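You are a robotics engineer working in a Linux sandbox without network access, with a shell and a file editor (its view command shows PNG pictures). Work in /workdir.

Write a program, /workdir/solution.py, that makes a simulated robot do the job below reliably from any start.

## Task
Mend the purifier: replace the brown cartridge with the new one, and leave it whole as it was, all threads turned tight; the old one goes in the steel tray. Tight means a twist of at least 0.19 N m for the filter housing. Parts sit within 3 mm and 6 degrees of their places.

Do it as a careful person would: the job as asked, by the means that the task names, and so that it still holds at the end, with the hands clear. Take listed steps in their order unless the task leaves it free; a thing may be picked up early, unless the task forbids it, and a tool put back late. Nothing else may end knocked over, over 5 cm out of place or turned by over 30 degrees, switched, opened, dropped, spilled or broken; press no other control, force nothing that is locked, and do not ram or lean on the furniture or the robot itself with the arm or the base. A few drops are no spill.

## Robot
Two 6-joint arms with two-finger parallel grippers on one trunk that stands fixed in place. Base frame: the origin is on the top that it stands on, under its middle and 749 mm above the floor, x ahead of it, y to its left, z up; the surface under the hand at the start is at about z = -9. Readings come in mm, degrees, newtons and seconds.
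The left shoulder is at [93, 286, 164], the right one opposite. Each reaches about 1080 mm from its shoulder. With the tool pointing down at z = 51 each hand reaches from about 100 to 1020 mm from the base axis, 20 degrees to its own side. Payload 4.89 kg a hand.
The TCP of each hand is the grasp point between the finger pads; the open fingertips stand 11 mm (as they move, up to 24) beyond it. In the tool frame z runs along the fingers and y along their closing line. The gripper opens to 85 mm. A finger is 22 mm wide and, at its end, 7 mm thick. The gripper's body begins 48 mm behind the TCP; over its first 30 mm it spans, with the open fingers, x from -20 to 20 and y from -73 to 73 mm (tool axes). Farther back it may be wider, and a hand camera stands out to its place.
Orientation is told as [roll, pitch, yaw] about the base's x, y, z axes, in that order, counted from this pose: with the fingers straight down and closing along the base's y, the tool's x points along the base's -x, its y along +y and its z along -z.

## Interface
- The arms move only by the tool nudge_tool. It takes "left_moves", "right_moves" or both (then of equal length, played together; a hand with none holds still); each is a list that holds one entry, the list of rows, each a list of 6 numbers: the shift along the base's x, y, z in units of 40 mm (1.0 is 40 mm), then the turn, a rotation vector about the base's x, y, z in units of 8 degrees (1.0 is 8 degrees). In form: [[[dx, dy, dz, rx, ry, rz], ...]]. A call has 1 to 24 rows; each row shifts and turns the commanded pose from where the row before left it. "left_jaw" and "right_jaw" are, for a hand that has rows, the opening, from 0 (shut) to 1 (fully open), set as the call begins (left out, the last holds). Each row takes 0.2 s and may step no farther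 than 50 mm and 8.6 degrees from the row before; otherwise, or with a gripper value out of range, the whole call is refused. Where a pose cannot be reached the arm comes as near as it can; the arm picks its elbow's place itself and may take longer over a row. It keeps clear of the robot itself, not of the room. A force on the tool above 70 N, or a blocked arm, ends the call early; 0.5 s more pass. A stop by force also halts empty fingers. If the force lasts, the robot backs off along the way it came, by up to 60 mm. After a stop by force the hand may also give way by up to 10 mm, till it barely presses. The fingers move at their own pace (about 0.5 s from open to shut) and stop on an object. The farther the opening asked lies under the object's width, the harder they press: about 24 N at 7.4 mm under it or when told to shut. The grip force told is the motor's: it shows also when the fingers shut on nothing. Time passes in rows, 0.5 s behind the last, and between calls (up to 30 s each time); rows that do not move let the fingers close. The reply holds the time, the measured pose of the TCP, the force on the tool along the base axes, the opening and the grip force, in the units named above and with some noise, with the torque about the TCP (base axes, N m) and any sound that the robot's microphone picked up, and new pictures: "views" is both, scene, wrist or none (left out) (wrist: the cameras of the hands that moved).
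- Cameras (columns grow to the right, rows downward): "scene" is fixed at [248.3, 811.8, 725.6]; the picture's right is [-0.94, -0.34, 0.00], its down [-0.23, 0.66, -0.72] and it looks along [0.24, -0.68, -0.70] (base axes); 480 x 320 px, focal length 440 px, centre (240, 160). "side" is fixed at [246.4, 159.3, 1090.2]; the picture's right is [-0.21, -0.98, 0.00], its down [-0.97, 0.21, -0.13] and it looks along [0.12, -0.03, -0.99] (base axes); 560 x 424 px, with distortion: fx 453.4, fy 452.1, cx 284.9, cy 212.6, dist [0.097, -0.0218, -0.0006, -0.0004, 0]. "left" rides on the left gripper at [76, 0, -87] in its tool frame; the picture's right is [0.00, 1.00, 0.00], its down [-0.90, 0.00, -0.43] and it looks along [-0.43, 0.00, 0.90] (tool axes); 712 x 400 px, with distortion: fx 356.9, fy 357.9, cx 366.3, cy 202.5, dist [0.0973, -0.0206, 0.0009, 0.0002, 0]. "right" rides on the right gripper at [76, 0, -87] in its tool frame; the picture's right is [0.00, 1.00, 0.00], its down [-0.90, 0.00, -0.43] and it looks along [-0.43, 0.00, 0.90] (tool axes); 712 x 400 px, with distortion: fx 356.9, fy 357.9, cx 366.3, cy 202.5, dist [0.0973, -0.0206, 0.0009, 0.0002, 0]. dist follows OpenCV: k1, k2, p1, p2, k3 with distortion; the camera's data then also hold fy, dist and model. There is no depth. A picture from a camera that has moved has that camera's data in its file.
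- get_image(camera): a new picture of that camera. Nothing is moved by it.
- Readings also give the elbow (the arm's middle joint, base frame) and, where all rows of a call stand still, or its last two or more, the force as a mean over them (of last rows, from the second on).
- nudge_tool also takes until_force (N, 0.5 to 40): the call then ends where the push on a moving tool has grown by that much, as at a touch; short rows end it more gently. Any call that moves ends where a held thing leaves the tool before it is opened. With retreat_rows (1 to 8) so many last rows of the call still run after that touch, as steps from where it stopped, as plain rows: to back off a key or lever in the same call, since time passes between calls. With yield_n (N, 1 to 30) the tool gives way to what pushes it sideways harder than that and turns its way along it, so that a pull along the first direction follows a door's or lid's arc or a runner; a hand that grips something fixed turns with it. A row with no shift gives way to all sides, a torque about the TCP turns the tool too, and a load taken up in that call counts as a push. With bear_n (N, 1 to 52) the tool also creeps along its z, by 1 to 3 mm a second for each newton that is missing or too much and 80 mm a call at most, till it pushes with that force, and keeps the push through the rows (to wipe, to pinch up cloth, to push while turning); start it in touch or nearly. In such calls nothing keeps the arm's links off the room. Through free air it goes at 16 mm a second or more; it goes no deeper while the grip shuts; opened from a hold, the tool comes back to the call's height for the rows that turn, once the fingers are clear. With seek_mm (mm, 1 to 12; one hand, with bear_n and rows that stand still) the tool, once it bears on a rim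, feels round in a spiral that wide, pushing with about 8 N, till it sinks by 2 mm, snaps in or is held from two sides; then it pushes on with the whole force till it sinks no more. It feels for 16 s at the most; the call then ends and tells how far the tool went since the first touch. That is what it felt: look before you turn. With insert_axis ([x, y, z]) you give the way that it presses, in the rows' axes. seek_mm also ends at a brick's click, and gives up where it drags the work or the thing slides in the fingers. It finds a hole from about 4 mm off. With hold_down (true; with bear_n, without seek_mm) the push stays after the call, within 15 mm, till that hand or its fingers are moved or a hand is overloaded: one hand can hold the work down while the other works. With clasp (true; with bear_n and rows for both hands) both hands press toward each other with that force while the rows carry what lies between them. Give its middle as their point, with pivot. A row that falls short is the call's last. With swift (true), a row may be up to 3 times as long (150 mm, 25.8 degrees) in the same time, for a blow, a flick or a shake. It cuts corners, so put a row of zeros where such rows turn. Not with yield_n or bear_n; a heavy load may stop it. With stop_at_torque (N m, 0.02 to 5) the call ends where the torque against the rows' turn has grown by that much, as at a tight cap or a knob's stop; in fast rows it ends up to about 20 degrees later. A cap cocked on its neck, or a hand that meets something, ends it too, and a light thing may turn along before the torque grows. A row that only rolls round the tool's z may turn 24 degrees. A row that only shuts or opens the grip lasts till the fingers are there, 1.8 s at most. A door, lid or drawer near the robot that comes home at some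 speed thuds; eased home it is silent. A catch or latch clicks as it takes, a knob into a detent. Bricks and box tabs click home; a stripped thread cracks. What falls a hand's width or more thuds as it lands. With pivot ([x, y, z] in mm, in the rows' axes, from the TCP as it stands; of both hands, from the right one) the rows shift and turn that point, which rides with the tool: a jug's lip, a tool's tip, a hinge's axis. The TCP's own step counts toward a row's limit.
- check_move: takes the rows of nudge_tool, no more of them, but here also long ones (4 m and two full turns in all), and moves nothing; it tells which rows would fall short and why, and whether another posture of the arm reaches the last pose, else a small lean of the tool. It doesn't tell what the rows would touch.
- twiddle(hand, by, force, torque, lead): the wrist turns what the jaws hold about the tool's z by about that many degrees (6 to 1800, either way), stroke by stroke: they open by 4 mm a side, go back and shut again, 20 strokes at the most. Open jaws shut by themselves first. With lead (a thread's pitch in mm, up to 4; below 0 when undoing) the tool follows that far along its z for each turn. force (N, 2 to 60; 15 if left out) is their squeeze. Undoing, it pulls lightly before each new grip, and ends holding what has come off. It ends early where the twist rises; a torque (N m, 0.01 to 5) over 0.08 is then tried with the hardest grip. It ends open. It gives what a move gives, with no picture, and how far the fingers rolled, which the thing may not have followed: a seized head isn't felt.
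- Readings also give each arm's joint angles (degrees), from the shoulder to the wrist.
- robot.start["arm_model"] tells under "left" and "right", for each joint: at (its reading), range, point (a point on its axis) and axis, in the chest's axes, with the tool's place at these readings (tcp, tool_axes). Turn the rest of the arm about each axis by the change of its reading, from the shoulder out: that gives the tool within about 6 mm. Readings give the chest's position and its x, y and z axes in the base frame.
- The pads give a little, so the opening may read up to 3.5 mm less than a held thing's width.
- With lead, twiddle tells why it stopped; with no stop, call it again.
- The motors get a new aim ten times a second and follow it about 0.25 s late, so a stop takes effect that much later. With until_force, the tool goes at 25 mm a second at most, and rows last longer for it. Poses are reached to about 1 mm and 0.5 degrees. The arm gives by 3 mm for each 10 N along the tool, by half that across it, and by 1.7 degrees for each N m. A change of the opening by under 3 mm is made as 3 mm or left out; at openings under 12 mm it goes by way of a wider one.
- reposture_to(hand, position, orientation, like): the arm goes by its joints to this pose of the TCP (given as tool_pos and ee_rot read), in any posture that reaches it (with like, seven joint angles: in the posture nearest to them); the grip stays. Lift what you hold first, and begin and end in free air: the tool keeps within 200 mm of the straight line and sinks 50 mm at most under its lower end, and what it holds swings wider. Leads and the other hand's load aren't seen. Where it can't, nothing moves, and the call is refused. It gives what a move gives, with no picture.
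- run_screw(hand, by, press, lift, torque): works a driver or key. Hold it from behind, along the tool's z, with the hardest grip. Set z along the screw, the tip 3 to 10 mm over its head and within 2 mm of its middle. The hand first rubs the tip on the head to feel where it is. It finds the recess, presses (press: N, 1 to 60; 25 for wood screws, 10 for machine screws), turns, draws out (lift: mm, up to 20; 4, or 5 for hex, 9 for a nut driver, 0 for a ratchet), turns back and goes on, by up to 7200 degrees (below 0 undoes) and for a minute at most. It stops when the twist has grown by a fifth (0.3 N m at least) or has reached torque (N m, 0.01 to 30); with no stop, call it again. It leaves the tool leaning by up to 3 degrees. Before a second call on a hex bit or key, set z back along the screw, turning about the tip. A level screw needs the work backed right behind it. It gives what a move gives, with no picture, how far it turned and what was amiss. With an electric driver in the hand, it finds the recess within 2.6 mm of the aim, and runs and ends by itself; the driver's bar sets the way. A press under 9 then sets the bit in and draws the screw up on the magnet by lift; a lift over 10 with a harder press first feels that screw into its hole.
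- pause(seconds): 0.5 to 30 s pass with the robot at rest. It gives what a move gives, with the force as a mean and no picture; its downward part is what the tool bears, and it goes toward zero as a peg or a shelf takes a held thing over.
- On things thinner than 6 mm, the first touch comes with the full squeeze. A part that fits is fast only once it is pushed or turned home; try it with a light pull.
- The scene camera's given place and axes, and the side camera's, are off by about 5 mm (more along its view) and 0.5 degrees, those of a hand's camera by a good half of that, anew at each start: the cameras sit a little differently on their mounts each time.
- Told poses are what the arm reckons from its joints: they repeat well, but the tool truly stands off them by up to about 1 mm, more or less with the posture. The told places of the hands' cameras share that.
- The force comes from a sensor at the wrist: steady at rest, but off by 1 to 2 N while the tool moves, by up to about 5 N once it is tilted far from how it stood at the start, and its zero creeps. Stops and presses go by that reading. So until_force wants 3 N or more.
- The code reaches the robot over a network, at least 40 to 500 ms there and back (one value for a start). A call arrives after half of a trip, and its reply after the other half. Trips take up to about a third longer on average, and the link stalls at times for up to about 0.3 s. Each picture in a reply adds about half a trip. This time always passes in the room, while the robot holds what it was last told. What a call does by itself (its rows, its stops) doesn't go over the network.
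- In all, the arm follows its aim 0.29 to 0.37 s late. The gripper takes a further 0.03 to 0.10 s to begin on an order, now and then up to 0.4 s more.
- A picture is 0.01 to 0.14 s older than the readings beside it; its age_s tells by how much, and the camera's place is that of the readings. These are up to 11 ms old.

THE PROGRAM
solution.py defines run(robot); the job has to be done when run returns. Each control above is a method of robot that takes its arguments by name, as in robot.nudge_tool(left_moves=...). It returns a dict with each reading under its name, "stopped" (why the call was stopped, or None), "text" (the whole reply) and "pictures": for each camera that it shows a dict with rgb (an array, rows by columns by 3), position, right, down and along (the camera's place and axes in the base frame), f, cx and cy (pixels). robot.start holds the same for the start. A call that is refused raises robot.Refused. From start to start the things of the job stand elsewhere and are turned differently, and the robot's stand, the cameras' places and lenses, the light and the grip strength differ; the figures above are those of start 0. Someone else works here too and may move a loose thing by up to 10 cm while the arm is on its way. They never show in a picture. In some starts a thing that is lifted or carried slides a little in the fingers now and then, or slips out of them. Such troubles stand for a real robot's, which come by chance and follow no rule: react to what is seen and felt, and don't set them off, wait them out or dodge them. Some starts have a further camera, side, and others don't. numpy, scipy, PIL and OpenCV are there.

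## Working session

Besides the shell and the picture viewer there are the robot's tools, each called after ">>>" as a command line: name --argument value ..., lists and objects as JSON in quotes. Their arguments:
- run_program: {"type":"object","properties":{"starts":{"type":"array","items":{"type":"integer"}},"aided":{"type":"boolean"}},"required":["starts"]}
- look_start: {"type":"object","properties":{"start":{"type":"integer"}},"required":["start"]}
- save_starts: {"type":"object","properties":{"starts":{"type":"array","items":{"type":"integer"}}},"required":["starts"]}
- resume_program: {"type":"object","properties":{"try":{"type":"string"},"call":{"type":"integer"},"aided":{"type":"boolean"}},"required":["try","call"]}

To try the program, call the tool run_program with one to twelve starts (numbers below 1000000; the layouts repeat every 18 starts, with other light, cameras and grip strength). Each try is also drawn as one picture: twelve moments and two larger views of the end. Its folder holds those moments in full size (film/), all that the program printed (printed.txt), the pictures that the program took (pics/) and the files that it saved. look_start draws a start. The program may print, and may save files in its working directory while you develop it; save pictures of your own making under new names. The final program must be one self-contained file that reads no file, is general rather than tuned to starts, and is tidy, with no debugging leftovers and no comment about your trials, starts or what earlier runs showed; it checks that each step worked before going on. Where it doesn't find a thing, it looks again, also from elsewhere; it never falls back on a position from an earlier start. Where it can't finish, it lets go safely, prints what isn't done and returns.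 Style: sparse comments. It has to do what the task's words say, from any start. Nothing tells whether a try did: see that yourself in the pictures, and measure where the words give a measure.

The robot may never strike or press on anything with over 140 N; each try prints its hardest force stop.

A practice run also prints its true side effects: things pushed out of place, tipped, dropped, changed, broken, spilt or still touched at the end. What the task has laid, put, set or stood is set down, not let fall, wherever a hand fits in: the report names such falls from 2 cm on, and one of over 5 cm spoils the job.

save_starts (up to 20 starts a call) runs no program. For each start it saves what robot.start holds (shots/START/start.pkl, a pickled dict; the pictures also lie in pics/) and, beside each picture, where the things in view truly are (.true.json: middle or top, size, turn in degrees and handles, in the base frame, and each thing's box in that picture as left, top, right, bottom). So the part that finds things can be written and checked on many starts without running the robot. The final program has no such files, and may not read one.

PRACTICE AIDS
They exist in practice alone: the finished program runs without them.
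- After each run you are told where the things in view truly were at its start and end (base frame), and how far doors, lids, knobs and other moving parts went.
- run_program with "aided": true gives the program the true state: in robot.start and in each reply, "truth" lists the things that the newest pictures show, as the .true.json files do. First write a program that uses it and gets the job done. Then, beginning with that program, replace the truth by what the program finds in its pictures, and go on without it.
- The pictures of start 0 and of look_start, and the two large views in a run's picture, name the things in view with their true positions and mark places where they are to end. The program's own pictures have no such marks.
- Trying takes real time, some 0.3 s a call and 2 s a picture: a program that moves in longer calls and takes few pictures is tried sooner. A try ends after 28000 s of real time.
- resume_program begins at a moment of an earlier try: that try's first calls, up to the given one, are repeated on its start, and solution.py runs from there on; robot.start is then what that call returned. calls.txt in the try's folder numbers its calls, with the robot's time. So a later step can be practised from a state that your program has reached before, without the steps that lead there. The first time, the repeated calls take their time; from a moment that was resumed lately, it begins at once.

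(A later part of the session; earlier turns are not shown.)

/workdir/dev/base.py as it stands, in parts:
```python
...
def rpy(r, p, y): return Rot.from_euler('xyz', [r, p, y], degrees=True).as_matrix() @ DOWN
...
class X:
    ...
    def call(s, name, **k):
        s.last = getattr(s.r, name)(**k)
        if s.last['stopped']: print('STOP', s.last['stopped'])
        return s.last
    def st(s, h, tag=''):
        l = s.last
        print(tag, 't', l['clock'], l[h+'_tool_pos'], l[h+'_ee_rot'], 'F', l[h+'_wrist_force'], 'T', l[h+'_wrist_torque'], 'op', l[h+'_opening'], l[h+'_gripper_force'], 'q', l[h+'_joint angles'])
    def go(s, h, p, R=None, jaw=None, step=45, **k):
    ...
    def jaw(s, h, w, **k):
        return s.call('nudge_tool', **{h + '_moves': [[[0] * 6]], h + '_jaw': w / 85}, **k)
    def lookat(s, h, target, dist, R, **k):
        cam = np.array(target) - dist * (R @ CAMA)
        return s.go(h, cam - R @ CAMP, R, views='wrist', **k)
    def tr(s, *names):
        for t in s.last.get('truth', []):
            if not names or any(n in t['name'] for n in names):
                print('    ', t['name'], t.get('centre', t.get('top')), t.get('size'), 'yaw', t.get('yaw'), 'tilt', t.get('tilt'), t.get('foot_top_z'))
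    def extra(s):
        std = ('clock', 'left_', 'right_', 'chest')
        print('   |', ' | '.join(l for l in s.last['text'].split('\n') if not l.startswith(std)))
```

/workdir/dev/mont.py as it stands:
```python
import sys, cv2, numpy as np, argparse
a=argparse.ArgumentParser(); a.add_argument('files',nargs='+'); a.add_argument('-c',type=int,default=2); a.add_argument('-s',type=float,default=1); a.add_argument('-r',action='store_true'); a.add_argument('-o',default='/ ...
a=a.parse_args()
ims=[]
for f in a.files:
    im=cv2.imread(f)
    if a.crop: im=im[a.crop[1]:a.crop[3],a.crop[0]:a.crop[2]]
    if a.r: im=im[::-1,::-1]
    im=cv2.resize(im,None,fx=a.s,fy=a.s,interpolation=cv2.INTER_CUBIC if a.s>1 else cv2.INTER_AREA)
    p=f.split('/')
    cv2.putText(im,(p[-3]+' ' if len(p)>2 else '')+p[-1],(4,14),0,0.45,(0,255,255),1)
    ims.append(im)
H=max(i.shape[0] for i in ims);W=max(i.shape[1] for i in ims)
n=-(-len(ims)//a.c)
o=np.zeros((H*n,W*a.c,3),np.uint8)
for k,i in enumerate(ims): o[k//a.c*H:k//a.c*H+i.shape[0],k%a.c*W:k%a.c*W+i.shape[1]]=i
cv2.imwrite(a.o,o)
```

```bash
cd /workdir; d=$(ls -d runs/* | tail -1); cat $d/printed.txt; tail -1 $d/calls.txt; python3 dev/mont.py $(ls $d/pics/*_left.png | tail -n +2) -r
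```

```text
 t 6.4 [355.1, 131.0, 215.2] [0.2, 0.1, 44.9] F [-0.1, 0.3, -0.1] T [-0.04, -0.01, 0.01] op 40.8 0.0 q [25.4, -10.9, 0.0, 119.3, 108.2, 89.9, 70.3]
 t 7.7 [356.1, 131.8, 175.0] [0.1, 0.3, 44.8] F [-0.5, 0.3, 0.4] T [-0.04, -0.07, 0.02] op 40.3 0.1 q [25.2, -8.6, 0.0, 123.8, 115.0, 89.8, 70.0]
grip t 8.8 [356.1, 131.8, 175.0] [-0.1, 0.0, 45.2] F [-0.1, 0.6, 0.0] T [-0.06, -0.02, 0.03] op 13.9 23.5 q [25.3, -8.7, 0.0, 123.9, 115.4, 90.0, 70.5]
   | left joints allow a turn about the tool's z of: [240.0, -100.0]
 t 10.0 [356.3, 131.9, 178.0] [-0.2, 0.0, 44.7] F [0.2, 0.2, -0.3] T [-0.03, 0.03, 0.01] op 13.9 23.5 q [25.3, -8.9, 0.0, 123.6, 114.9, 90.0, 70.0]
   | left joints allow a turn about the tool's z of: [240.0, -100.0]
 t 11.1 [356.3, 131.7, 181.2] [-0.2, 0.0, 45.2] F [-0.7, -0.2, -1.2] T [0.02, -0.09, 0.0] op 13.9 23.7 q [25.3, -9.1, 0.0, 123.3, 114.4, 90.0, 70.5]
   | left joints allow a turn about the tool's z of: [240.0, -100.0]
 t 12.2 [356.2, 131.3, 184.8] [0.3, 0.1, 45.0] F [0.5, 0.0, -0.8] T [-0.02, -0.11, -0.03] op 13.9 23.5 q [25.4, -9.0, 0.0, 122.5, 113.2, 90.0, 70.4]
   | left joints allow a turn about the tool's z of: [240.0, -100.0]
 t 13.8 [355.6, 131.2, 195.0] [0.2, 0.1, 45.0] F [-0.4, -0.3, -0.9] T [0.06, -0.06, 0.0] op 13.9 24.2 q [25.4, -9.8, 0.0, 121.5, 111.5, 90.0, 70.5]
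   | left joints allow a turn about the tool's z of: [240.0, -100.0]
 t 14.9 [356.1, 131.7, 239.9] [-0.4, -0.1, 45.1] F [-0.6, 0.0, -0.8] T [0.0, -0.1, 0.01] op 13.9 24.0 q [25.3, -12.2, 0.0, 116.8, 104.9, 90.0, 70.4]
     purifier base [337.0, 112.0, 84.0] [260.0, 110.0, 186.0] yaw -135.0 tilt 0 [-9.0, 177.0]
     locking bar [356.0, 131.0, 219.0] [128.0, 30.0, 32.0] yaw -135.0 tilt 0 [203.0, 236.0]
 t 16.5 [356.2, 131.6, 239.9] [-0.4, -0.1, 45.1] F [-0.4, 0.0, -0.9] T [0.01, -0.07, 0.01] op 13.9 24.1 q [25.3, -12.2, 0.0, 116.8, 105.0, 90.0, 70.4]
 t 18.8 [520.0, 399.8, 239.9] [0.4, 0.0, 0.0] F [-0.1, -0.1, -0.8] T [-0.01, -0.02, 0.02] op 13.9 24.1 q [-14.2, -5.0, 0.0, 110.6, 105.7, 90.4, -14.2]
 t 20.5 [519.6, 399.5, 40.4] [-0.2, -0.1, 0.1] F [-0.9, -0.1, -0.4] T [0.01, -0.15, 0.01] op 13.9 24.0 q [-14.5, 11.6, 0.0, 128.0, 139.6, 89.8, -14.4]
STOP stopped in row 3 (left hand): the force on the tool changed by as much as was asked; the commanded pose now lies on the row's line, as far along as the tool got
 t 21.6 [519.7, 399.4, 39.0] [-0.2, 0.0, 0.1] F [-1.0, 0.3, 0.6] T [-0.03, -0.13, 0.02] op 13.9 23.8 q [-14.5, 11.7, 0.0, 128.0, 139.6, 89.8, -14.4]
   | left joints allow a turn about the tool's z of: [160.0, -190.0] | stopped in row 3 (left hand): the force on the tool changed by as much as was asked; the commanded pose now lies on the row's line, as far along as the tool got
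     locking bar [519.0, 400.0, 13.0] [128.0, 30.0, 32.0] yaw 179.0 tilt 7 [-9.0, 35.0]
 t 24.5 [520.5, 399.8, 240.5] [-0.1, -0.1, 0.1] F [-0.4, 0.2, -0.1] T [-0.04, -0.07, 0.0] op 40.1 0.1 q [-14.5, -5.0, 0.0, 110.5, 105.5, 89.8, -14.4]
 t 26.6 [389.3, 165.5, 239.7] [0.0, 0.2, -45.3] F [-0.9, 0.4, 0.0] T [-0.02, -0.11, -0.01] op 84.7 0.1 q [18.9, -11.5, 0.0, 116.1, 104.4, 90.0, -26.4]
 t 27.8 [389.7, 165.4, 189.9] [0.1, 0.2, -45.3] F [-0.4, -0.2, -0.1] T [0.02, -0.05, 0.02] op 84.7 0.1 q [19.0, -9.0, 0.0, 121.7, 112.6, 90.2, -26.3]
18 27.8 s nudge_tool
```

View /tmp/m.png

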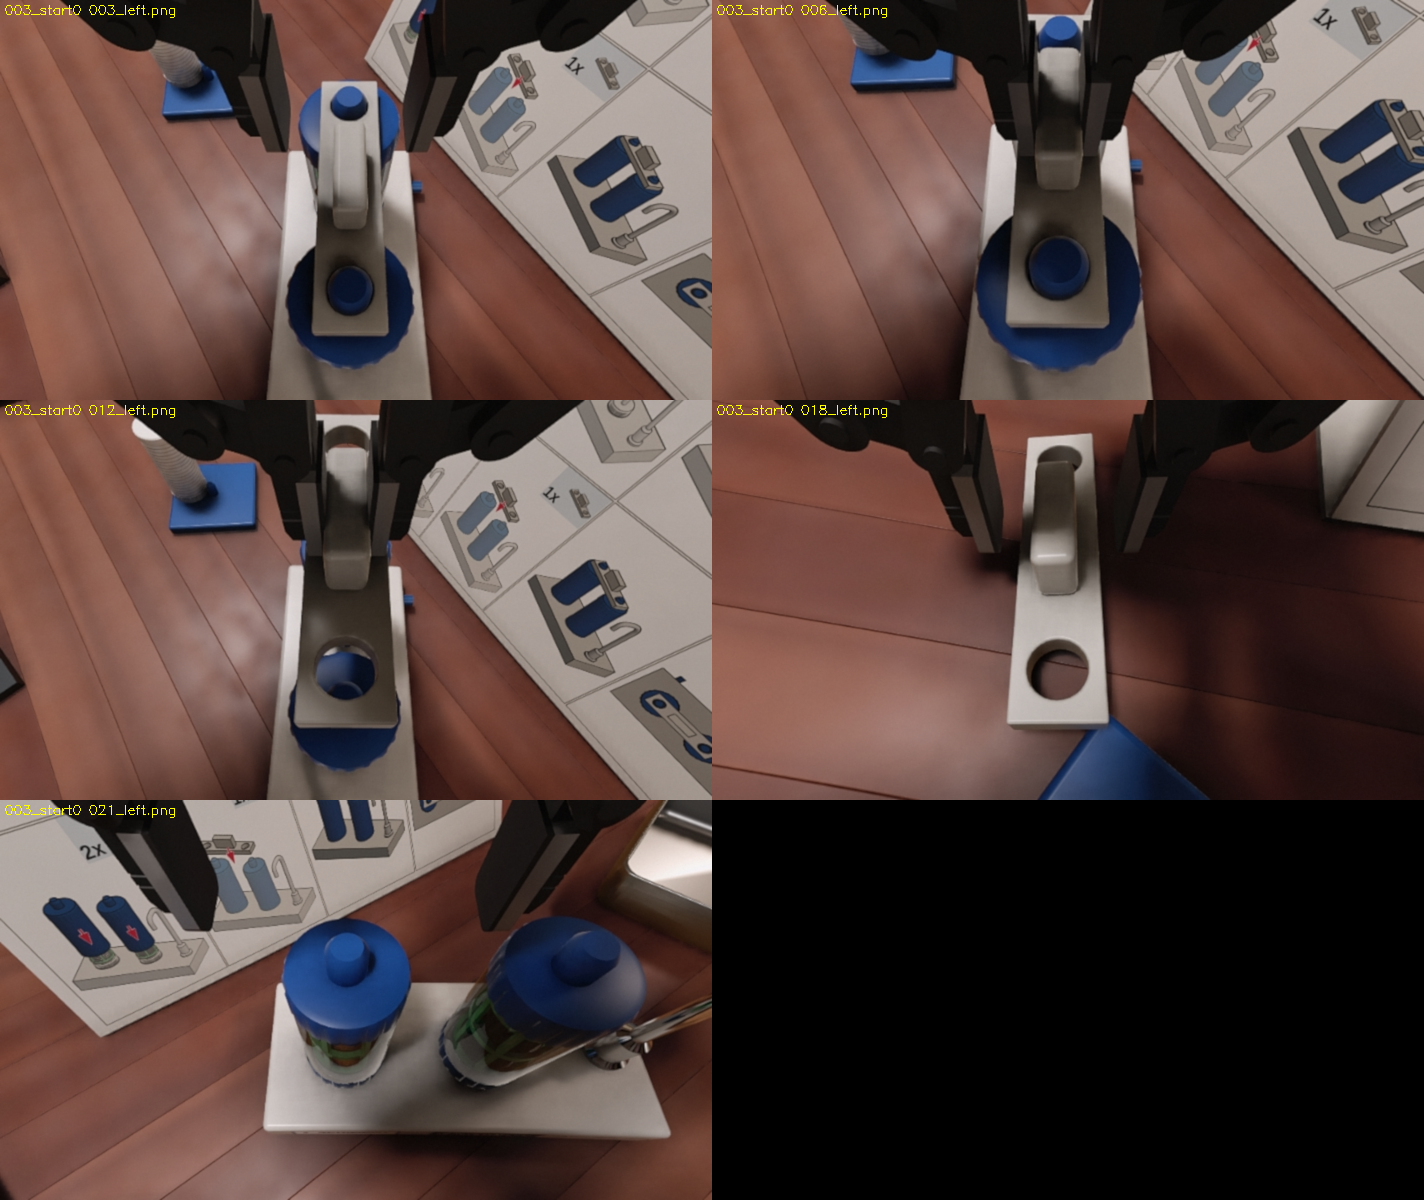

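```bash
cd /workdir && cat dev/base.py > solution.py; cat >> solution.py <<'E'
def run(robot):
    x = X(robot)
    h='left'
    R=rpy(0,0,-135)
    x.go(h, [390,165,190], R, jaw=75, views='wrist'); x.st(h)
    x.go(h, [390,165,135], R, step=15); x.st(h)
    x.jaw(h, 0, views='wrist'); x.st(h,'grip'); x.tr('housing','base')
    for i in range(5):
        x.call('nudge_tool', left_moves=[[[0,0,0,0,0,0.25]]*1+[[0]*6]*3]); x.st(h)
    for i in range(8):
        x.call('nudge_tool', left_moves=[[[0,0,0,0,0,1]]*4+[[0]*6]*3], views='scene' if i%4==3 else 'none'); x.st(h); x.tr('housing','base')
    x.extra()
E
```

```text
(no output)
```

>>> resume_program --try "003_start0" --call 18 --aided true

```text
start 0: the program ran to its end; ended at 59 s after 16 calls; force stops 0; side effects: wf housing0 is still touched; picture: runs/004_start0/film.png
truly, at the start (base frame, mm): purifier base middle [337.0, 112.0, 84.0], turned -135.0 degrees; new cartridge middle [382.0, 400.0, 44.0], turned 5.0 degrees; carbon block middle [322.0, 98.0, 76.0], turned -135.0 degrees; guard cage middle [390.0, 165.0, 80.0], turned -135.0 degrees; guard cage middle [322.0, 98.0, 80.0], turned -135.0 degrees; locking bar middle [356.0, 131.0, 155.0], turned -135.0 degrees; filter housing middle [390.0, 165.0, 89.0], turned -135.0 degrees; filter housing middle [322.0, 98.0, 89.0], turned -135.0 degrees; brown cartridge middle [390.0, 165.0, 76.0], turned -135.0 degrees; scrap top [281.0, -192.0, -5.0], turned -83.0 degrees; purifier leaflet middle [586.0, 60.0, 124.0], turned -103.0 degrees; peg stand middle [398.0, 379.0, 4.0], turned -130.0 degrees
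truly, at the end (base frame, mm): purifier base middle [337.0, 112.0, 84.0], turned -135.0 degrees; new cartridge middle [382.0, 400.0, 44.0], turned 5.0 degrees; carbon block middle [322.0, 98.0, 76.0], turned -135.0 degrees; guard cage middle [390.0, 165.0, 80.0], turned -135.0 degrees; guard cage middle [322.0, 98.0, 80.0], turned -135.0 degrees; locking bar middle [519.0, 400.0, 13.0], turned 179.0 degrees; filter housing middle [390.0, 165.0, 91.0], turned 130.0 degrees; filter housing middle [322.0, 98.0, 89.0], turned -135.0 degrees; brown cartridge middle [390.0, 165.0, 76.0], turned -135.0 degrees; scrap top [281.0, -192.0, -5.0], turned -83.0 degrees; purifier leaflet middle [586.0, 60.0, 124.0], turned -103.0 degrees; peg stand middle [398.0, 379.0, 4.0], turned -130.0 degrees; steel tray middle [281.0, -192.0, 11.0], turned -83.0 degrees
1, 122.2, 90.1, -10.1]
     purifier base [337.0, 112.0, 84.0] [260.0, 110.0, 186.0] yaw -135.0 tilt 0 [-9.0, 177.0]
     filter housing [390.0, 165.0, 90.0] [56.0, 56.0, 133.0] yaw -30.0 tilt 0 [23.0, 156.0]
     filter housing [322.0, 98.0, 89.0] [56.0, 56.0, 133.0] yaw -135.0 tilt 0 [23.0, 156.0]
 t 50.4 [389.7, 164.7, 136.9] [0.0, -0.1, 2.6] F [-0.6, -3.1, 5.4] T [0.0, 0.0, -0.03] op 55.9 23.6 q [19.0, -5.0, 0.0, 127.1, 122.1, 90.1, 21.7]
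     purifier base [337.0, 112.0, 84.0] [260.0, 110.0, 186.0] yaw -135.0 tilt 0 [-9.0, 177.0]
     filter housing [390.0, 165.0, 90.0] [56.0, 56.0, 133.0] yaw 2.0 tilt 0 [24.0, 157.0]
     filter housing [322.0, 98.0, 89.0] [56.0, 56.0, 133.0] yaw -135.0 tilt 0 [23.0, 156.0]
 t 52.5 [389.9, 164.9, 137.3] [0.0, -0.1, 35.0] F [-0.5, -3.3, 5.1] T [0.02, -0.01, -0.03] op 55.9 23.7 q [19.0, -5.0, 0.0, 127.1, 122.0, 90.1, 54.0]
     purifier base [337.0, 112.0, 84.0] [260.0, 110.0, 186.0] yaw -135.0 tilt 0 [-9.0, 177.0]
     filter housing [390.0, 165.0, 90.0] [56.0, 56.0, 133.0] yaw 34.0 tilt 0 [24.0, 157.0]
     filter housing [322.0, 98.0, 89.0] [56.0, 56.0, 133.0] yaw -135.0 tilt 0 [23.0, 156.0]
 t 54.7 [389.9, 164.9, 137.6] [0.1, 0.0, 67.0] F [-0.6, -2.3, 4.7] T [-0.11, 0.02, -0.04] op 55.9 23.3 q [19.0, -5.0, 0.0, 127.0, 121.9, 90.0, 86.0]
     purifier base [337.0, 112.0, 84.0] [260.0, 110.0, 186.0] yaw -135.0 tilt 0 [-9.0, 177.0]
     filter housing [390.0, 165.0, 91.0] [56.0, 56.0, 133.0] yaw 66.0 tilt 0 [24.0, 157.0]
     filter housing [322.0, 98.0, 89.0] [56.0, 56.0, 133.0] yaw -135.0 tilt 0 [23.0, 156.0]
 t 56.8 [390.0, 164.9, 137.8] [0.1, 0.0, 98.7] F [-1.6, -2.7, 7.7] T [0.04, -0.01, -0.03] op 55.9 23.4 q [19.0, -5.0, 0.0, 127.0, 121.9, 89.9, 117.7]
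     purifier base [337.0, 112.0, 84.0] [260.0, 110.0, 186.0] yaw -135.0 tilt 0 [-9.0, 177.0]
     filter housing [390.0, 165.0, 91.0] [56.0, 56.0, 133.0] yaw 98.0 tilt 0 [24.0, 157.0]
     filter housing [322.0, 98.0, 89.0] [56.0, 56.0, 133.0] yaw -135.0 tilt 0 [23.0, 156.0]
 t 58.9 [390.0, 164.6, 138.2] [0.1, 0.1, 130.6] F [-1.5, -2.9, 7.6] T [0.08, -0.03, -0.05] op 55.9 24.0 q [18.9, -5.1, 0.0, 127.1, 122.0, 89.9, 149.5]
     purifier base [337.0, 112.0, 84.0] [260.0, 110.0, 186.0] yaw -135.0 tilt 0 [-9.0, 177.0]
     filter housing [390.0, 165.0, 91.0] [56.0, 56.0, 133.0] yaw 130.0 tilt 0 [24.0, 157.0]
     filter housing [322.0, 98.0, 89.0] [56.0, 56.0, 133.0] yaw -135.0 tilt 0 [23.0, 156.0]
   | left joints allow a turn about the tool's z of: [320.0, -20.0]
```

```bash
cd /workdir; d=$(ls -d runs/* | tail -1); cat $d/printed.txt | cut -c1-150; tail -1 $d/calls.txt
```

```text
 t 30.9 [390.7, 165.0, 189.9] [-0.1, -0.1, -134.6] F [-0.5, -0.1, 0.1] T [0.0, -0.06, 0.01] op 74.9 0.0 q [18.9, -8.8, 0.0, 121.6, 112.6, 90.0, -115.7
 t 32.5 [389.3, 165.3, 135.3] [-0.1, -0.1, -135.0] F [-0.5, -0.3, 0.6] T [0.06, -0.06, 0.01] op 74.9 0.2 q [18.9, -4.9, 0.0, 127.3, 122.2, 89.9, -116.
grip t 34.3 [389.8, 164.8, 136.1] [0.1, -0.1, -134.9] F [3.6, -2.0, 2.1] T [0.01, 0.01, 0.02] op 55.9 24.0 q [18.9, -5.0, 0.0, 127.3, 122.4, 89.9, -11
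     purifier base [337.0, 112.0, 84.0] [260.0, 110.0, 186.0] yaw -135.0 tilt 0 [-9.0, 177.0]
     filter housing [390.0, 165.0, 89.0] [56.0, 56.0, 133.0] yaw -135.0 tilt 0 [23.0, 156.0]
     filter housing [322.0, 98.0, 89.0] [56.0, 56.0, 133.0] yaw -135.0 tilt 0 [23.0, 156.0]
 t 35.8 [389.8, 164.8, 136.1] [0.1, 0.0, -133.7] F [3.5, -1.8, 2.3] T [0.0, -0.01, -0.34] op 55.9 23.9 q [18.9, -5.0, 0.0, 127.3, 122.4, 89.9, -114.8]
 t 37.4 [389.8, 164.8, 136.1] [0.1, 0.0, -131.7] F [2.9, 1.5, 2.5] T [-0.04, 0.03, -0.32] op 55.9 23.9 q [19.0, -5.0, 0.0, 127.3, 122.4, 90.0, -112.7]
 t 38.9 [389.8, 164.7, 136.2] [0.1, 0.0, -129.7] F [2.7, 1.6, 2.7] T [-0.06, -0.02, -0.32] op 55.9 23.9 q [19.0, -5.0, 0.0, 127.2, 122.4, 90.0, -110.7
 t 40.4 [389.8, 164.8, 136.2] [0.1, 0.0, -127.8] F [0.5, -3.0, 2.0] T [0.02, -0.06, -0.32] op 55.9 23.9 q [18.9, -5.0, 0.0, 127.3, 122.4, 89.9, -108.9
 t 41.9 [389.9, 164.7, 136.2] [0.1, 0.0, -125.8] F [-0.7, -0.1, 3.0] T [0.04, -0.07, -0.31] op 55.9 23.7 q [19.0, -5.0, 0.0, 127.2, 122.3, 90.0, -106.
 t 44.0 [389.8, 164.7, 136.4] [0.1, 0.0, -93.3] F [-0.5, 0.3, 3.2] T [-0.05, 0.01, -0.01] op 55.9 24.0 q [19.0, -5.0, 0.0, 127.2, 122.3, 90.0, -74.3]
     purifier base [337.0, 112.0, 84.0] [260.0, 110.0, 186.0] yaw -135.0 tilt 0 [-9.0, 177.0]
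     filter housing [390.0, 165.0, 89.0] [56.0, 56.0, 133.0] yaw -94.0 tilt 0 [23.0, 156.0]
     filter housing [322.0, 98.0, 89.0] [56.0, 56.0, 133.0] yaw -135.0 tilt 0 [23.0, 156.0]
 t 46.1 [389.7, 164.7, 136.5] [0.1, 0.0, -61.3] F [-1.2, 0.1, 3.7] T [0.0, -0.08, -0.03] op 55.9 23.7 q [19.0, -5.0, 0.0, 127.2, 122.2, 90.0, -42.2]
     purifier base [337.0, 112.0, 84.0] [260.0, 110.0, 186.0] yaw -135.0 tilt 0 [-9.0, 177.0]
     filter housing [390.0, 165.0, 90.0] [56.0, 56.0, 133.0] yaw -62.0 tilt 0 [23.0, 156.0]
     filter housing [322.0, 98.0, 89.0] [56.0, 56.0, 133.0] yaw -135.0 tilt 0 [23.0, 156.0]
 t 48.3 [389.7, 164.7, 136.7] [0.1, 0.0, -29.1] F [-1.3, 0.8, 5.7] T [-0.08, 0.04, -0.04] op 55.9 23.5 q [19.0, -5.0, 0.0, 127.1, 122.2, 90.1, -10.1]
     purifier base [337.0, 112.0, 84.0] [260.0, 110.0, 186.0] yaw -135.0 tilt 0 [-9.0, 177.0]
     filter housing [390.0, 165.0, 90.0] [56.0, 56.0, 133.0] yaw -30.0 tilt 0 [23.0, 156.0]
     filter housing [322.0, 98.0, 89.0] [56.0, 56.0, 133.0] yaw -135.0 tilt 0 [23.0, 156.0]
 t 50.4 [389.7, 164.7, 136.9] [0.0, -0.1, 2.6] F [-0.6, -3.1, 5.4] T [0.0, 0.0, -0.03] op 55.9 23.6 q [19.0, -5.0, 0.0, 127.1, 122.1, 90.1, 21.7]
     purifier base [337.0, 112.0, 84.0] [260.0, 110.0, 186.0] yaw -135.0 tilt 0 [-9.0, 177.0]
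     filter housing [390.0, 165.0, 90.0] [56.0, 56.0, 133.0] yaw 2.0 tilt 0 [24.0, 157.0]
     filter housing [322.0, 98.0, 89.0] [56.0, 56.0, 133.0] yaw -135.0 tilt 0 [23.0, 156.0]
 t 52.5 [389.9, 164.9, 137.3] [0.0, -0.1, 35.0] F [-0.5, -3.3, 5.1] T [0.02, -0.01, -0.03] op 55.9 23.7 q [19.0, -5.0, 0.0, 127.1, 122.0, 90.1, 54.0]
     purifier base [337.0, 112.0, 84.0] [260.0, 110.0, 186.0] yaw -135.0 tilt 0 [-9.0, 177.0]
     filter housing [390.0, 165.0, 90.0] [56.0, 56.0, 133.0] yaw 34.0 tilt 0 [24.0, 157.0]
     filter housing [322.0, 98.0, 89.0] [56.0, 56.0, 133.0] yaw -135.0 tilt 0 [23.0, 156.0]
 t 54.7 [389.9, 164.9, 137.6] [0.1, 0.0, 67.0] F [-0.6, -2.3, 4.7] T [-0.11, 0.02, -0.04] op 55.9 23.3 q [19.0, -5.0, 0.0, 127.0, 121.9, 90.0, 86.0]
     purifier base [337.0, 112.0, 84.0] [260.0, 110.0, 186.0] yaw -135.0 tilt 0 [-9.0, 177.0]
     filter housing [390.0, 165.0, 91.0] [56.0, 56.0, 133.0] yaw 66.0 tilt 0 [24.0, 157.0]
     filter housing [322.0, 98.0, 89.0] [56.0, 56.0, 133.0] yaw -135.0 tilt 0 [23.0, 156.0]
 t 56.8 [390.0, 164.9, 137.8] [0.1, 0.0, 98.7] F [-1.6, -2.7, 7.7] T [0.04, -0.01, -0.03] op 55.9 23.4 q [19.0, -5.0, 0.0, 127.0, 121.9, 89.9, 117.7]
     purifier base [337.0, 112.0, 84.0] [260.0, 110.0, 186.0] yaw -135.0 tilt 0 [-9.0, 177.0]
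     filter housing [390.0, 165.0, 91.0] [56.0, 56.0, 133.0] yaw 98.0 tilt 0 [24.0, 157.0]
     filter housing [322.0, 98.0, 89.0] [56.0, 56.0, 133.0] yaw -135.0 tilt 0 [23.0, 156.0]
 t 58.9 [390.0, 164.6, 138.2] [0.1, 0.1, 130.6] F [-1.5, -2.9, 7.6] T [0.08, -0.03, -0.05] op 55.9 24.0 q [18.9, -5.1, 0.0, 127.1, 122.0, 89.9, 149.5]
     purifier base [337.0, 112.0, 84.0] [260.0, 110.0, 186.0] yaw -135.0 tilt 0 [-9.0, 177.0]
     filter housing [390.0, 165.0, 91.0] [56.0, 56.0, 133.0] yaw 130.0 tilt 0 [24.0, 157.0]
     filter housing [322.0, 98.0, 89.0] [56.0, 56.0, 133.0] yaw -135.0 tilt 0 [23.0, 156.0]
   | left joints allow a turn about the tool's z of: [320.0, -20.0]
34 58.9 s nudge_tool
```

```bash
cd /workdir && cat dev/base.py > solution.py; cat >> solution.py <<'E'
def run(robot):
    x = X(robot)
    h='left'
    for k in range(3):
        x.jaw(h,66); x.st(h,'open')
        x.call('nudge_tool', left_moves=[[[0,0,0,0,0,-3]]*12]); x.st(h)
        x.jaw(h,0); x.st(h,'grip')
        x.call('nudge_tool', left_moves=[[[0,0,1.5/40,0,0,0]]+[[0]*6]*3]); x.st(h)
        for i in range(6):
            x.call('nudge_tool', left_moves=[[[0,0,3*8/360/40,0,0,1]]*6+[[0]*6]*3]); x.st(h)
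        x.call('nudge_tool', left_moves=[[[0,0,1/40,0,0,0]]*6], until_force=5, views='wrist'); x.st(h); x.tr('housing')
        if not x.last['stopped']: break
    x.go(h,[390,165,270],step=10,until_force=8, views='both'); x.st(h); x.tr()
E
```

```text
(no output)
```

>>> resume_program --try "004_start0" --call 34 --aided true

```text
start 0: the program ran to its end; ended at 138 s after 34 calls; force stops 0; side effects: wf housing0 is still touched; picture: runs/005_start0/film.png
truly, at the start (base frame, mm): purifier base middle [337.0, 112.0, 84.0], turned -135.0 degrees; new cartridge middle [382.0, 400.0, 44.0], turned 5.0 degrees; carbon block middle [322.0, 98.0, 76.0], turned -135.0 degrees; guard cage middle [390.0, 165.0, 80.0], turned -135.0 degrees; guard cage middle [322.0, 98.0, 80.0], turned -135.0 degrees; locking bar middle [356.0, 131.0, 155.0], turned -135.0 degrees; filter housing middle [390.0, 165.0, 89.0], turned -135.0 degrees; filter housing middle [322.0, 98.0, 89.0], turned -135.0 degrees; brown cartridge middle [390.0, 165.0, 76.0], turned -135.0 degrees; scrap top [281.0, -192.0, -5.0], turned -83.0 degrees; purifier leaflet middle [586.0, 60.0, 124.0], turned -103.0 degrees; peg stand middle [398.0, 379.0, 4.0], turned -130.0 degrees
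truly, at the end (base frame, mm): purifier base middle [336.0, 112.0, 84.0], turned -135.0 degrees; new cartridge middle [382.0, 400.0, 44.0], turned 5.0 degrees; carbon block middle [322.0, 98.0, 76.0], turned -135.0 degrees; guard cage middle [389.0, 165.0, 80.0], turned -135.0 degrees; bore stopper middle [389.0, 165.0, 121.0], turned -135.0 degrees; guard cage middle [322.0, 98.0, 80.0], turned -135.0 degrees; locking bar middle [519.0, 400.0, 13.0], turned 179.0 degrees; filter housing middle [389.0, 165.0, 226.0], turned -87.0 degrees; filter housing middle [322.0, 98.0, 89.0], turned -135.0 degrees; brown cartridge middle [389.0, 165.0, 76.0], turned -135.0 degrees; scrap top [281.0, -192.0, -5.0], turned -83.0 degrees; purifier leaflet middle [586.0, 60.0, 124.0], turned -103.0 degrees; peg stand middle [398.0, 379.0, 4.0], turned -130.0 degrees
 F [-0.5, 0.0, -6.4] T [-0.01, -0.12, 0.02] op 55.7 23.4 q [18.9, -5.3, 0.0, 126.9, 121.6, 90.0, -90.3]
 t 120.1 [389.5, 165.2, 140.0] [0.0, 0.0, -61.0] F [-0.2, -0.5, -6.1] T [0.05, -0.04, 0.0] op 55.7 23.5 q [18.9, -5.4, 0.0, 126.9, 121.6, 90.0, -42.1]
 t 122.7 [389.5, 165.2, 140.3] [0.0, 0.0, -12.9] F [0.2, -0.5, -10.0] T [0.04, -0.03, 0.02] op 55.7 23.2 q [18.9, -5.4, 0.0, 126.9, 121.5, 90.0, 6.0]
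 t 125.2 [389.5, 165.3, 140.7] [0.0, 0.0, 34.8] F [0.2, 0.2, -9.8] T [-0.05, -0.02, 0.01] op 55.7 23.4 q [19.0, -5.4, 0.0, 126.9, 121.5, 90.0, 53.8]
 t 127.7 [389.6, 165.4, 143.9] [0.0, 0.0, 82.7] F [-0.8, 0.3, -1.4] T [-0.04, -0.1, 0.01] op 55.7 23.7 q [18.9, -5.7, 0.0, 126.6, 120.9, 90.0, 101.6]
 t 130.2 [389.6, 165.4, 144.4] [0.0, 0.0, 130.9] F [-1.1, 0.0, -1.2] T [0.0, -0.15, 0.01] op 55.7 23.4 q [18.9, -5.7, 0.0, 126.5, 120.7, 90.0, 149.8]
 t 132.1 [389.5, 165.3, 150.5] [0.0, 0.0, 130.8] F [-0.4, 0.4, -0.7] T [-0.07, -0.05, 0.02] op 55.7 23.9 q [18.9, -6.3, 0.0, 125.9, 119.6, 90.0, 149.8]
     filter housing [389.0, 165.0, 106.0] [56.0, 56.0, 133.0] yaw -87.0 tilt 0 [40.0, 173.0]
     filter housing [322.0, 98.0, 89.0] [56.0, 56.0, 133.0] yaw -135.0 tilt 0 [23.0, 156.0]
 t 137.7 [388.7, 165.5, 270.6] [0.0, 0.0, 130.8] F [-0.5, 0.2, -1.0] T [-0.01, -0.07, 0.0] op 55.7 23.7 q [18.9, -12.6, 0.0, 112.3, 99.7, 90.0, 149.8]
     purifier base [336.0, 112.0, 84.0] [260.0, 110.0, 186.0] yaw -135.0 tilt 0 [-9.0, 177.0]
     new cartridge [382.0, 400.0, 44.0] [38.0, 38.0, 83.0] yaw 5.0 tilt 0 [3.0, 86.0]
     carbon block [322.0, 98.0, 76.0] [38.0, 38.0, 83.0] yaw -135.0 tilt 0 [34.0, 117.0]
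     guard cage [389.0, 165.0, 80.0] [46.0, 46.0, 81.0] yaw -135.0 tilt 0 [39.0, 120.0]
     bore stopper [389.0, 165.0, 121.0] [30.0, 30.0, 24.0] yaw -135.0 tilt 0 [109.0, 133.0]
     guard cage [322.0, 98.0, 80.0] [46.0, 46.0, 81.0] yaw -135.0 tilt 0 [39.0, 120.0]
     locking bar [519.0, 400.0, 13.0] [128.0, 30.0, 32.0] yaw 179.0 tilt 7 [-9.0, 35.0]
     filter housing [389.0, 165.0, 226.0] [56.0, 56.0, 133.0] yaw -87.0 tilt 0 [160.0, 293.0]
     filter housing [322.0, 98.0, 89.0] [56.0, 56.0, 133.0] yaw -135.0 tilt 0 [23.0, 156.0]
     brown cartridge [389.0, 165.0, 76.0] [38.0, 38.0, 83.0] yaw -135.0 tilt 0 [34.0, 117.0]
     scrap [281.0, -192.0, -5.0] [144.0, 124.0] yaw -83.0 tilt None None
     purifier leaflet [586.0, 60.0, 124.0] [420.0, 193.0, 265.0] yaw -103.0 tilt 0 [-9.0, 256.0]
     peg stand [398.0, 379.0, 4.0] [90.0, 90.0, 26.0] yaw -130.0 tilt 0 [-9.0, 17.0]
```

```bash
cd /workdir; d=$(ls -d runs/* | tail -1); cat $d/printed.txt | sed 's/ q \[.*//' | cut -c1-150; tail -1 $d/calls.txt; python3 dev/mont.py $(ls $d/pics/*_left.png | tail -n 3) $(ls $d/pics/*_scene.png | tail -n 1)
```

```text
open t 60.5 [390.2, 164.8, 138.0] [0.1, 0.1, 130.6] F [-0.8, -0.5, -0.2] T [0.07, -0.13, 0.0] op 66.5 0.1
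 t 63.7 [389.5, 165.3, 134.8] [-0.1, -0.3, -157.0] F [-0.6, 0.1, 0.1] T [-0.01, -0.06, 0.01] op 66.5 0.0
grip t 65.5 [389.8, 164.8, 135.2] [0.0, -0.3, -157.0] F [-0.5, -0.3, 0.0] T [0.01, -0.07, 0.01] op 55.2 23.3
 t 67.0 [389.8, 164.8, 135.2] [0.0, -0.3, -157.0] F [-0.4, -0.1, -3.0] T [0.0, -0.1, 0.01] op 55.2 23.4
 t 69.5 [389.8, 164.9, 135.5] [0.0, -0.3, -108.9] F [1.9, -4.3, -6.8] T [0.03, -0.08, -0.03] op 55.2 23.9
 t 72.0 [389.9, 164.9, 135.8] [0.0, -0.4, -61.0] F [1.8, -3.9, -5.8] T [-0.03, -0.1, -0.04] op 55.2 24.7
 t 74.5 [390.0, 164.8, 136.3] [0.0, -0.4, -13.3] F [0.5, -0.2, -6.1] T [-0.03, -0.03, 0.02] op 55.2 23.7
 t 77.1 [389.9, 164.9, 136.6] [0.0, -0.4, 35.0] F [3.8, 0.7, -9.7] T [-0.07, -0.1, -0.04] op 55.2 23.0
 t 79.6 [389.8, 165.0, 136.9] [0.0, -0.4, 83.0] F [0.0, -0.1, -9.0] T [-0.01, -0.1, 0.0] op 55.2 23.9
 t 82.1 [389.8, 164.9, 137.3] [0.0, -0.4, 130.9] F [-0.4, -0.1, -10.2] T [-0.03, -0.11, 0.0] op 55.2 23.6
STOP stopped in row 4 (left hand): the force on the tool changed by as much as was asked; the commanded pose now lies on the row's line, as far along 
 t 83.4 [389.7, 165.0, 137.3] [0.0, -0.4, 130.9] F [-2.7, 1.6, -2.3] T [-0.05, 0.0, 0.03] op 55.2 23.4
     filter housing [390.0, 165.0, 93.0] [56.0, 56.0, 133.0] yaw 58.0 tilt 0 [26.0, 159.0]
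     filter housing [322.0, 98.0, 89.0] [56.0, 56.0, 133.0] yaw -135.0 tilt 0 [23.0, 156.0]
open t 84.6 [389.7, 165.0, 137.3] [0.0, -0.4, 130.9] F [-0.6, 0.1, -0.1] T [-0.04, -0.07, -0.01] op 66.5 0.0
 t 87.7 [389.4, 165.1, 137.2] [0.1, -0.1, -157.2] F [-0.4, -0.6, 0.1] T [0.08, -0.07, -0.01] op 66.5 0.0
grip t 89.5 [389.4, 165.0, 137.5] [0.2, -0.1, -157.2] F [-0.3, -0.2, 0.4] T [0.03, -0.05, -0.01] op 55.7 23.7
 t 91.0 [389.4, 165.0, 137.5] [0.2, -0.1, -157.2] F [-0.3, 0.0, -3.1] T [0.0, -0.1, -0.01] op 55.7 23.4
 t 93.5 [389.4, 164.8, 137.6] [0.2, -0.1, -109.0] F [-0.2, -0.1, -7.1] T [-0.01, -0.12, 0.0] op 55.7 24.1
 t 96.0 [389.8, 164.9, 137.9] [0.2, -0.2, -60.9] F [1.4, -3.9, -7.4] T [0.01, -0.11, -0.03] op 55.7 23.9
 t 98.5 [389.9, 164.9, 138.6] [0.2, -0.3, -12.9] F [3.8, 0.6, -7.2] T [-0.03, 0.0, -0.04] op 55.7 23.8
 t 101.1 [389.8, 165.2, 138.9] [0.1, -0.4, 35.2] F [2.8, 0.1, -10.2] T [-0.04, -0.15, -0.03] op 55.7 23.5
 t 103.6 [389.6, 165.3, 139.1] [0.2, -0.4, 82.9] F [-0.1, -0.1, -9.7] T [-0.04, -0.1, -0.01] op 55.7 23.6
 t 106.1 [389.3, 165.3, 139.5] [0.2, -0.4, 130.8] F [-0.3, -0.7, -9.9] T [0.03, -0.09, -0.01] op 55.7 23.8
STOP stopped in row 4 (left hand): the force on the tool changed by as much as was asked; the commanded pose now lies on the row's line, as far along 
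 t 107.4 [389.3, 165.4, 139.5] [0.2, -0.4, 130.8] F [-2.4, 1.2, -1.9] T [0.01, -0.03, 0.02] op 55.7 23.5
     filter housing [389.0, 165.0, 95.0] [56.0, 56.0, 133.0] yaw -14.0 tilt 0 [28.0, 161.0]
     filter housing [322.0, 98.0, 89.0] [56.0, 56.0, 133.0] yaw -135.0 tilt 0 [23.0, 156.0]
open t 108.6 [389.3, 165.4, 139.5] [0.2, -0.4, 130.8] F [0.0, 0.1, -0.5] T [-0.01, 0.0, 0.0] op 66.0 0.1
 t 111.8 [389.4, 164.9, 139.3] [0.1, 0.0, -157.2] F [-0.7, -0.1, -0.1] T [0.0, -0.08, 0.03] op 66.0 0.0
grip t 113.6 [389.4, 165.3, 139.4] [0.0, 0.0, -157.2] F [-0.7, 0.1, -0.2] T [0.0, -0.08, 0.04] op 55.7 23.4
 t 115.1 [389.4, 165.3, 139.4] [0.0, 0.0, -157.2] F [-0.4, -0.4, -6.5] T [0.04, -0.14, 0.05] op 55.7 23.6
 t 117.6 [389.4, 165.3, 139.8] [0.0, 0.0, -109.2] F [-0.5, 0.0, -6.4] T [-0.01, -0.12, 0.02] op 55.7 23.4
 t 120.1 [389.5, 165.2, 140.0] [0.0, 0.0, -61.0] F [-0.2, -0.5, -6.1] T [0.05, -0.04, 0.0] op 55.7 23.5
 t 122.7 [389.5, 165.2, 140.3] [0.0, 0.0, -12.9] F [0.2, -0.5, -10.0] T [0.04, -0.03, 0.02] op 55.7 23.2
 t 125.2 [389.5, 165.3, 140.7] [0.0, 0.0, 34.8] F [0.2, 0.2, -9.8] T [-0.05, -0.02, 0.01] op 55.7 23.4
 t 127.7 [389.6, 165.4, 143.9] [0.0, 0.0, 82.7] F [-0.8, 0.3, -1.4] T [-0.04, -0.1, 0.01] op 55.7 23.7
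 t 130.2 [389.6, 165.4, 144.4] [0.0, 0.0, 130.9] F [-1.1, 0.0, -1.2] T [0.0, -0.15, 0.01] op 55.7 23.4
 t 132.1 [389.5, 165.3, 150.5] [0.0, 0.0, 130.8] F [-0.4, 0.4, -0.7] T [-0.07, -0.05, 0.02] op 55.7 23.9
     filter housing [389.0, 165.0, 106.0] [56.0, 56.0, 133.0] yaw -87.0 tilt 0 [40.0, 173.0]
     filter housing [322.0, 98.0, 89.0] [56.0, 56.0, 133.0] yaw -135.0 tilt 0 [23.0, 156.0]
 t 137.7 [388.7, 165.5, 270.6] [0.0, 0.0, 130.8] F [-0.5, 0.2, -1.0] T [-0.01, -0.07, 0.0] op 55.7 23.7
     purifier base [336.0, 112.0, 84.0] [260.0, 110.0, 186.0] yaw -135.0 tilt 0 [-9.0, 177.0]
     new cartridge [382.0, 400.0, 44.0] [38.0, 38.0, 83.0] yaw 5.0 tilt 0 [3.0, 86.0]
     carbon block [322.0, 98.0, 76.0] [38.0, 38.0, 83.0] yaw -135.0 tilt 0 [34.0, 117.0]
     guard cage [389.0, 165.0, 80.0] [46.0, 46.0, 81.0] yaw -135.0 tilt 0 [39.0, 120.0]
     bore stopper [389.0, 165.0, 121.0] [30.0, 30.0, 24.0] yaw -135.0 tilt 0 [109.0, 133.0]
     guard cage [322.0, 98.0, 80.0] [46.0, 46.0, 81.0] yaw -135.0 tilt 0 [39.0, 120.0]
     locking bar [519.0, 400.0, 13.0] [128.0, 30.0, 32.0] yaw 179.0 tilt 7 [-9.0, 35.0]
     filter housing [389.0, 165.0, 226.0] [56.0, 56.0, 133.0] yaw -87.0 tilt 0 [160.0, 293.0]
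     filter housing [322.0, 98.0, 89.0] [56.0, 56.0, 133.0] yaw -135.0 tilt 0 [23.0, 156.0]
     brown cartridge [389.0, 165.0, 76.0] [38.0, 38.0, 83.0] yaw -135.0 tilt 0 [34.0, 117.0]
     scrap [281.0, -192.0, -5.0] [144.0, 124.0] yaw -83.0 tilt None None
     purifier leaflet [586.0, 60.0, 124.0] [420.0, 193.0, 265.0] yaw -103.0 tilt 0 [-9.0, 256.0]
     peg stand [398.0, 379.0, 4.0] [90.0, 90.0, 26.0] yaw -130.0 tilt 0 [-9.0, 17.0]
68 137.7 s nudge_tool
```

View /tmp/m.png

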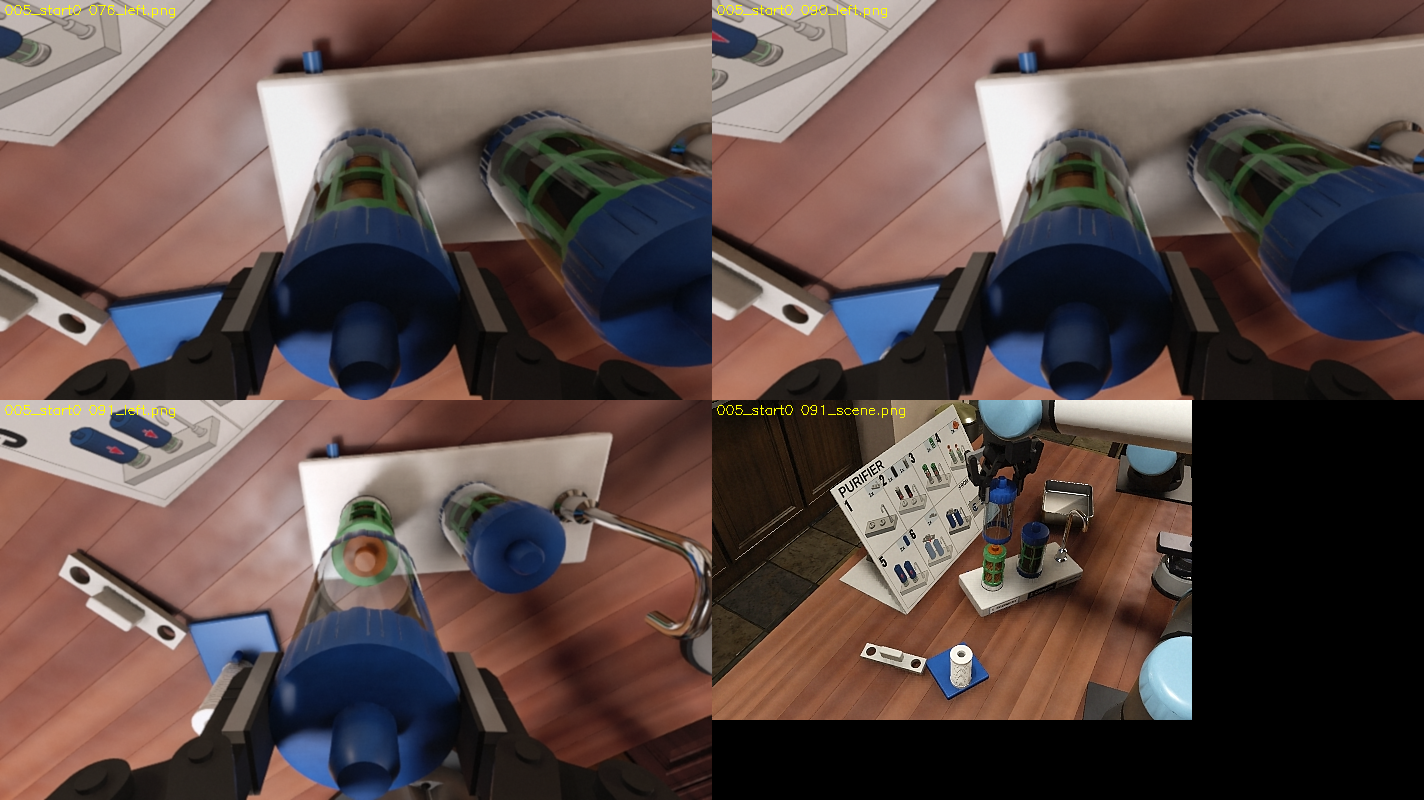

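```bash
cd /workdir && cat dev/base.py > solution.py; cat >> solution.py <<'E'
def run(robot):
    x = X(robot)
    h='left'
    R=rpy(0,0,-45)
    x.go(h,[390,165,300]); 
    x.go(h,[480,520,300],R)
    x.go(h,[480,520,112],R); x.st(h)
    x.go(h,[480,520,90],R,step=2,until_force=4); x.st(h,'housing down')
    x.jaw(h,80,views='wrist'); x.tr('housing')
    x.go(h,[480,520,220],R,views='wrist')
    x.go(h,[389.4,165.2,220],R)
    x.go(h,[389.4,165.2,180],R,jaw=66,views='wrist'); x.st(h)
    x.go(h,[389.4,165.2,118],R,step=20,views='wrist'); x.st(h)
    x.jaw(h,0,views='wrist'); x.st(h,'grip cage'); x.tr('cage','stopper')
    for i in range(3):
        x.call('nudge_tool', left_moves=[[[0,0,2/40,0,0,0]]+[[0]*6]*2]); x.st(h)
    x.go(h,[389.4,165.2,240],R,step=10,views='both'); x.st(h); x.tr('cage','stopper','brown')
    x.go(h,[380,530,240],R)
    x.go(h,[380,530,80],R); x.st(h)
    x.go(h,[380,530,60],R,step=2,until_force=4); x.st(h,'cage down')
    x.jaw(h,70,views='wrist'); x.tr('cage','stopper')
    x.go(h,[380,530,220],R,views='wrist')
    x.go(h,[389.4,165.2,220],R)
    x.go(h,[389.4,165.2,180],R,jaw=60,views='wrist'); x.st(h)
    x.go(h,[389.4,165.2,112],R,step=20,views='wrist'); x.st(h)
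    x.jaw(h,0,views='wrist'); x.st(h,'grip brown'); x.tr('brown')
    for i in range(3):
        x.call('nudge_tool', left_moves=[[[0,0,2/40,0,0,0]]+[[0]*6]*2]); x.st(h)
    x.go(h,[389.4,165.2,290],R,step=15,views='both'); x.st(h); x.tr('brown')
    x.go('right',[400,-600,380])
    x.go(h,[281,-192,290],R,views='wrist'); x.st(h)
    x.go(h,[281,-192,85],R); x.st(h)
    x.go(h,[281,-192,60],R,step=2,until_force=4); x.st(h,'brown down')
    x.jaw(h,70,views='wrist'); x.tr('brown')
    x.go(h,[281,-192,250],R,views='both')
    x.go(h,[389.4,165.2,250],R,jaw=85)
    x.go(h,[389.4,165.2,180],R,views='wrist'); x.st(h)
    x.go(h,[389.4,165.2,110],rpy(0,0,-135),views='wrist'); x.st(h)
    x.go(h,[400,240,160],rpy(0,0,-100))
    x.lookat(h, [389.4,165.2,40], 180, rpy(0,-35,-100)); x.st(h)
    x.go(h,[382,330,200],R)
    x.go(h,[382,400,150],R,views='wrist'); x.st(h)
E
```

```text
(no output)
```

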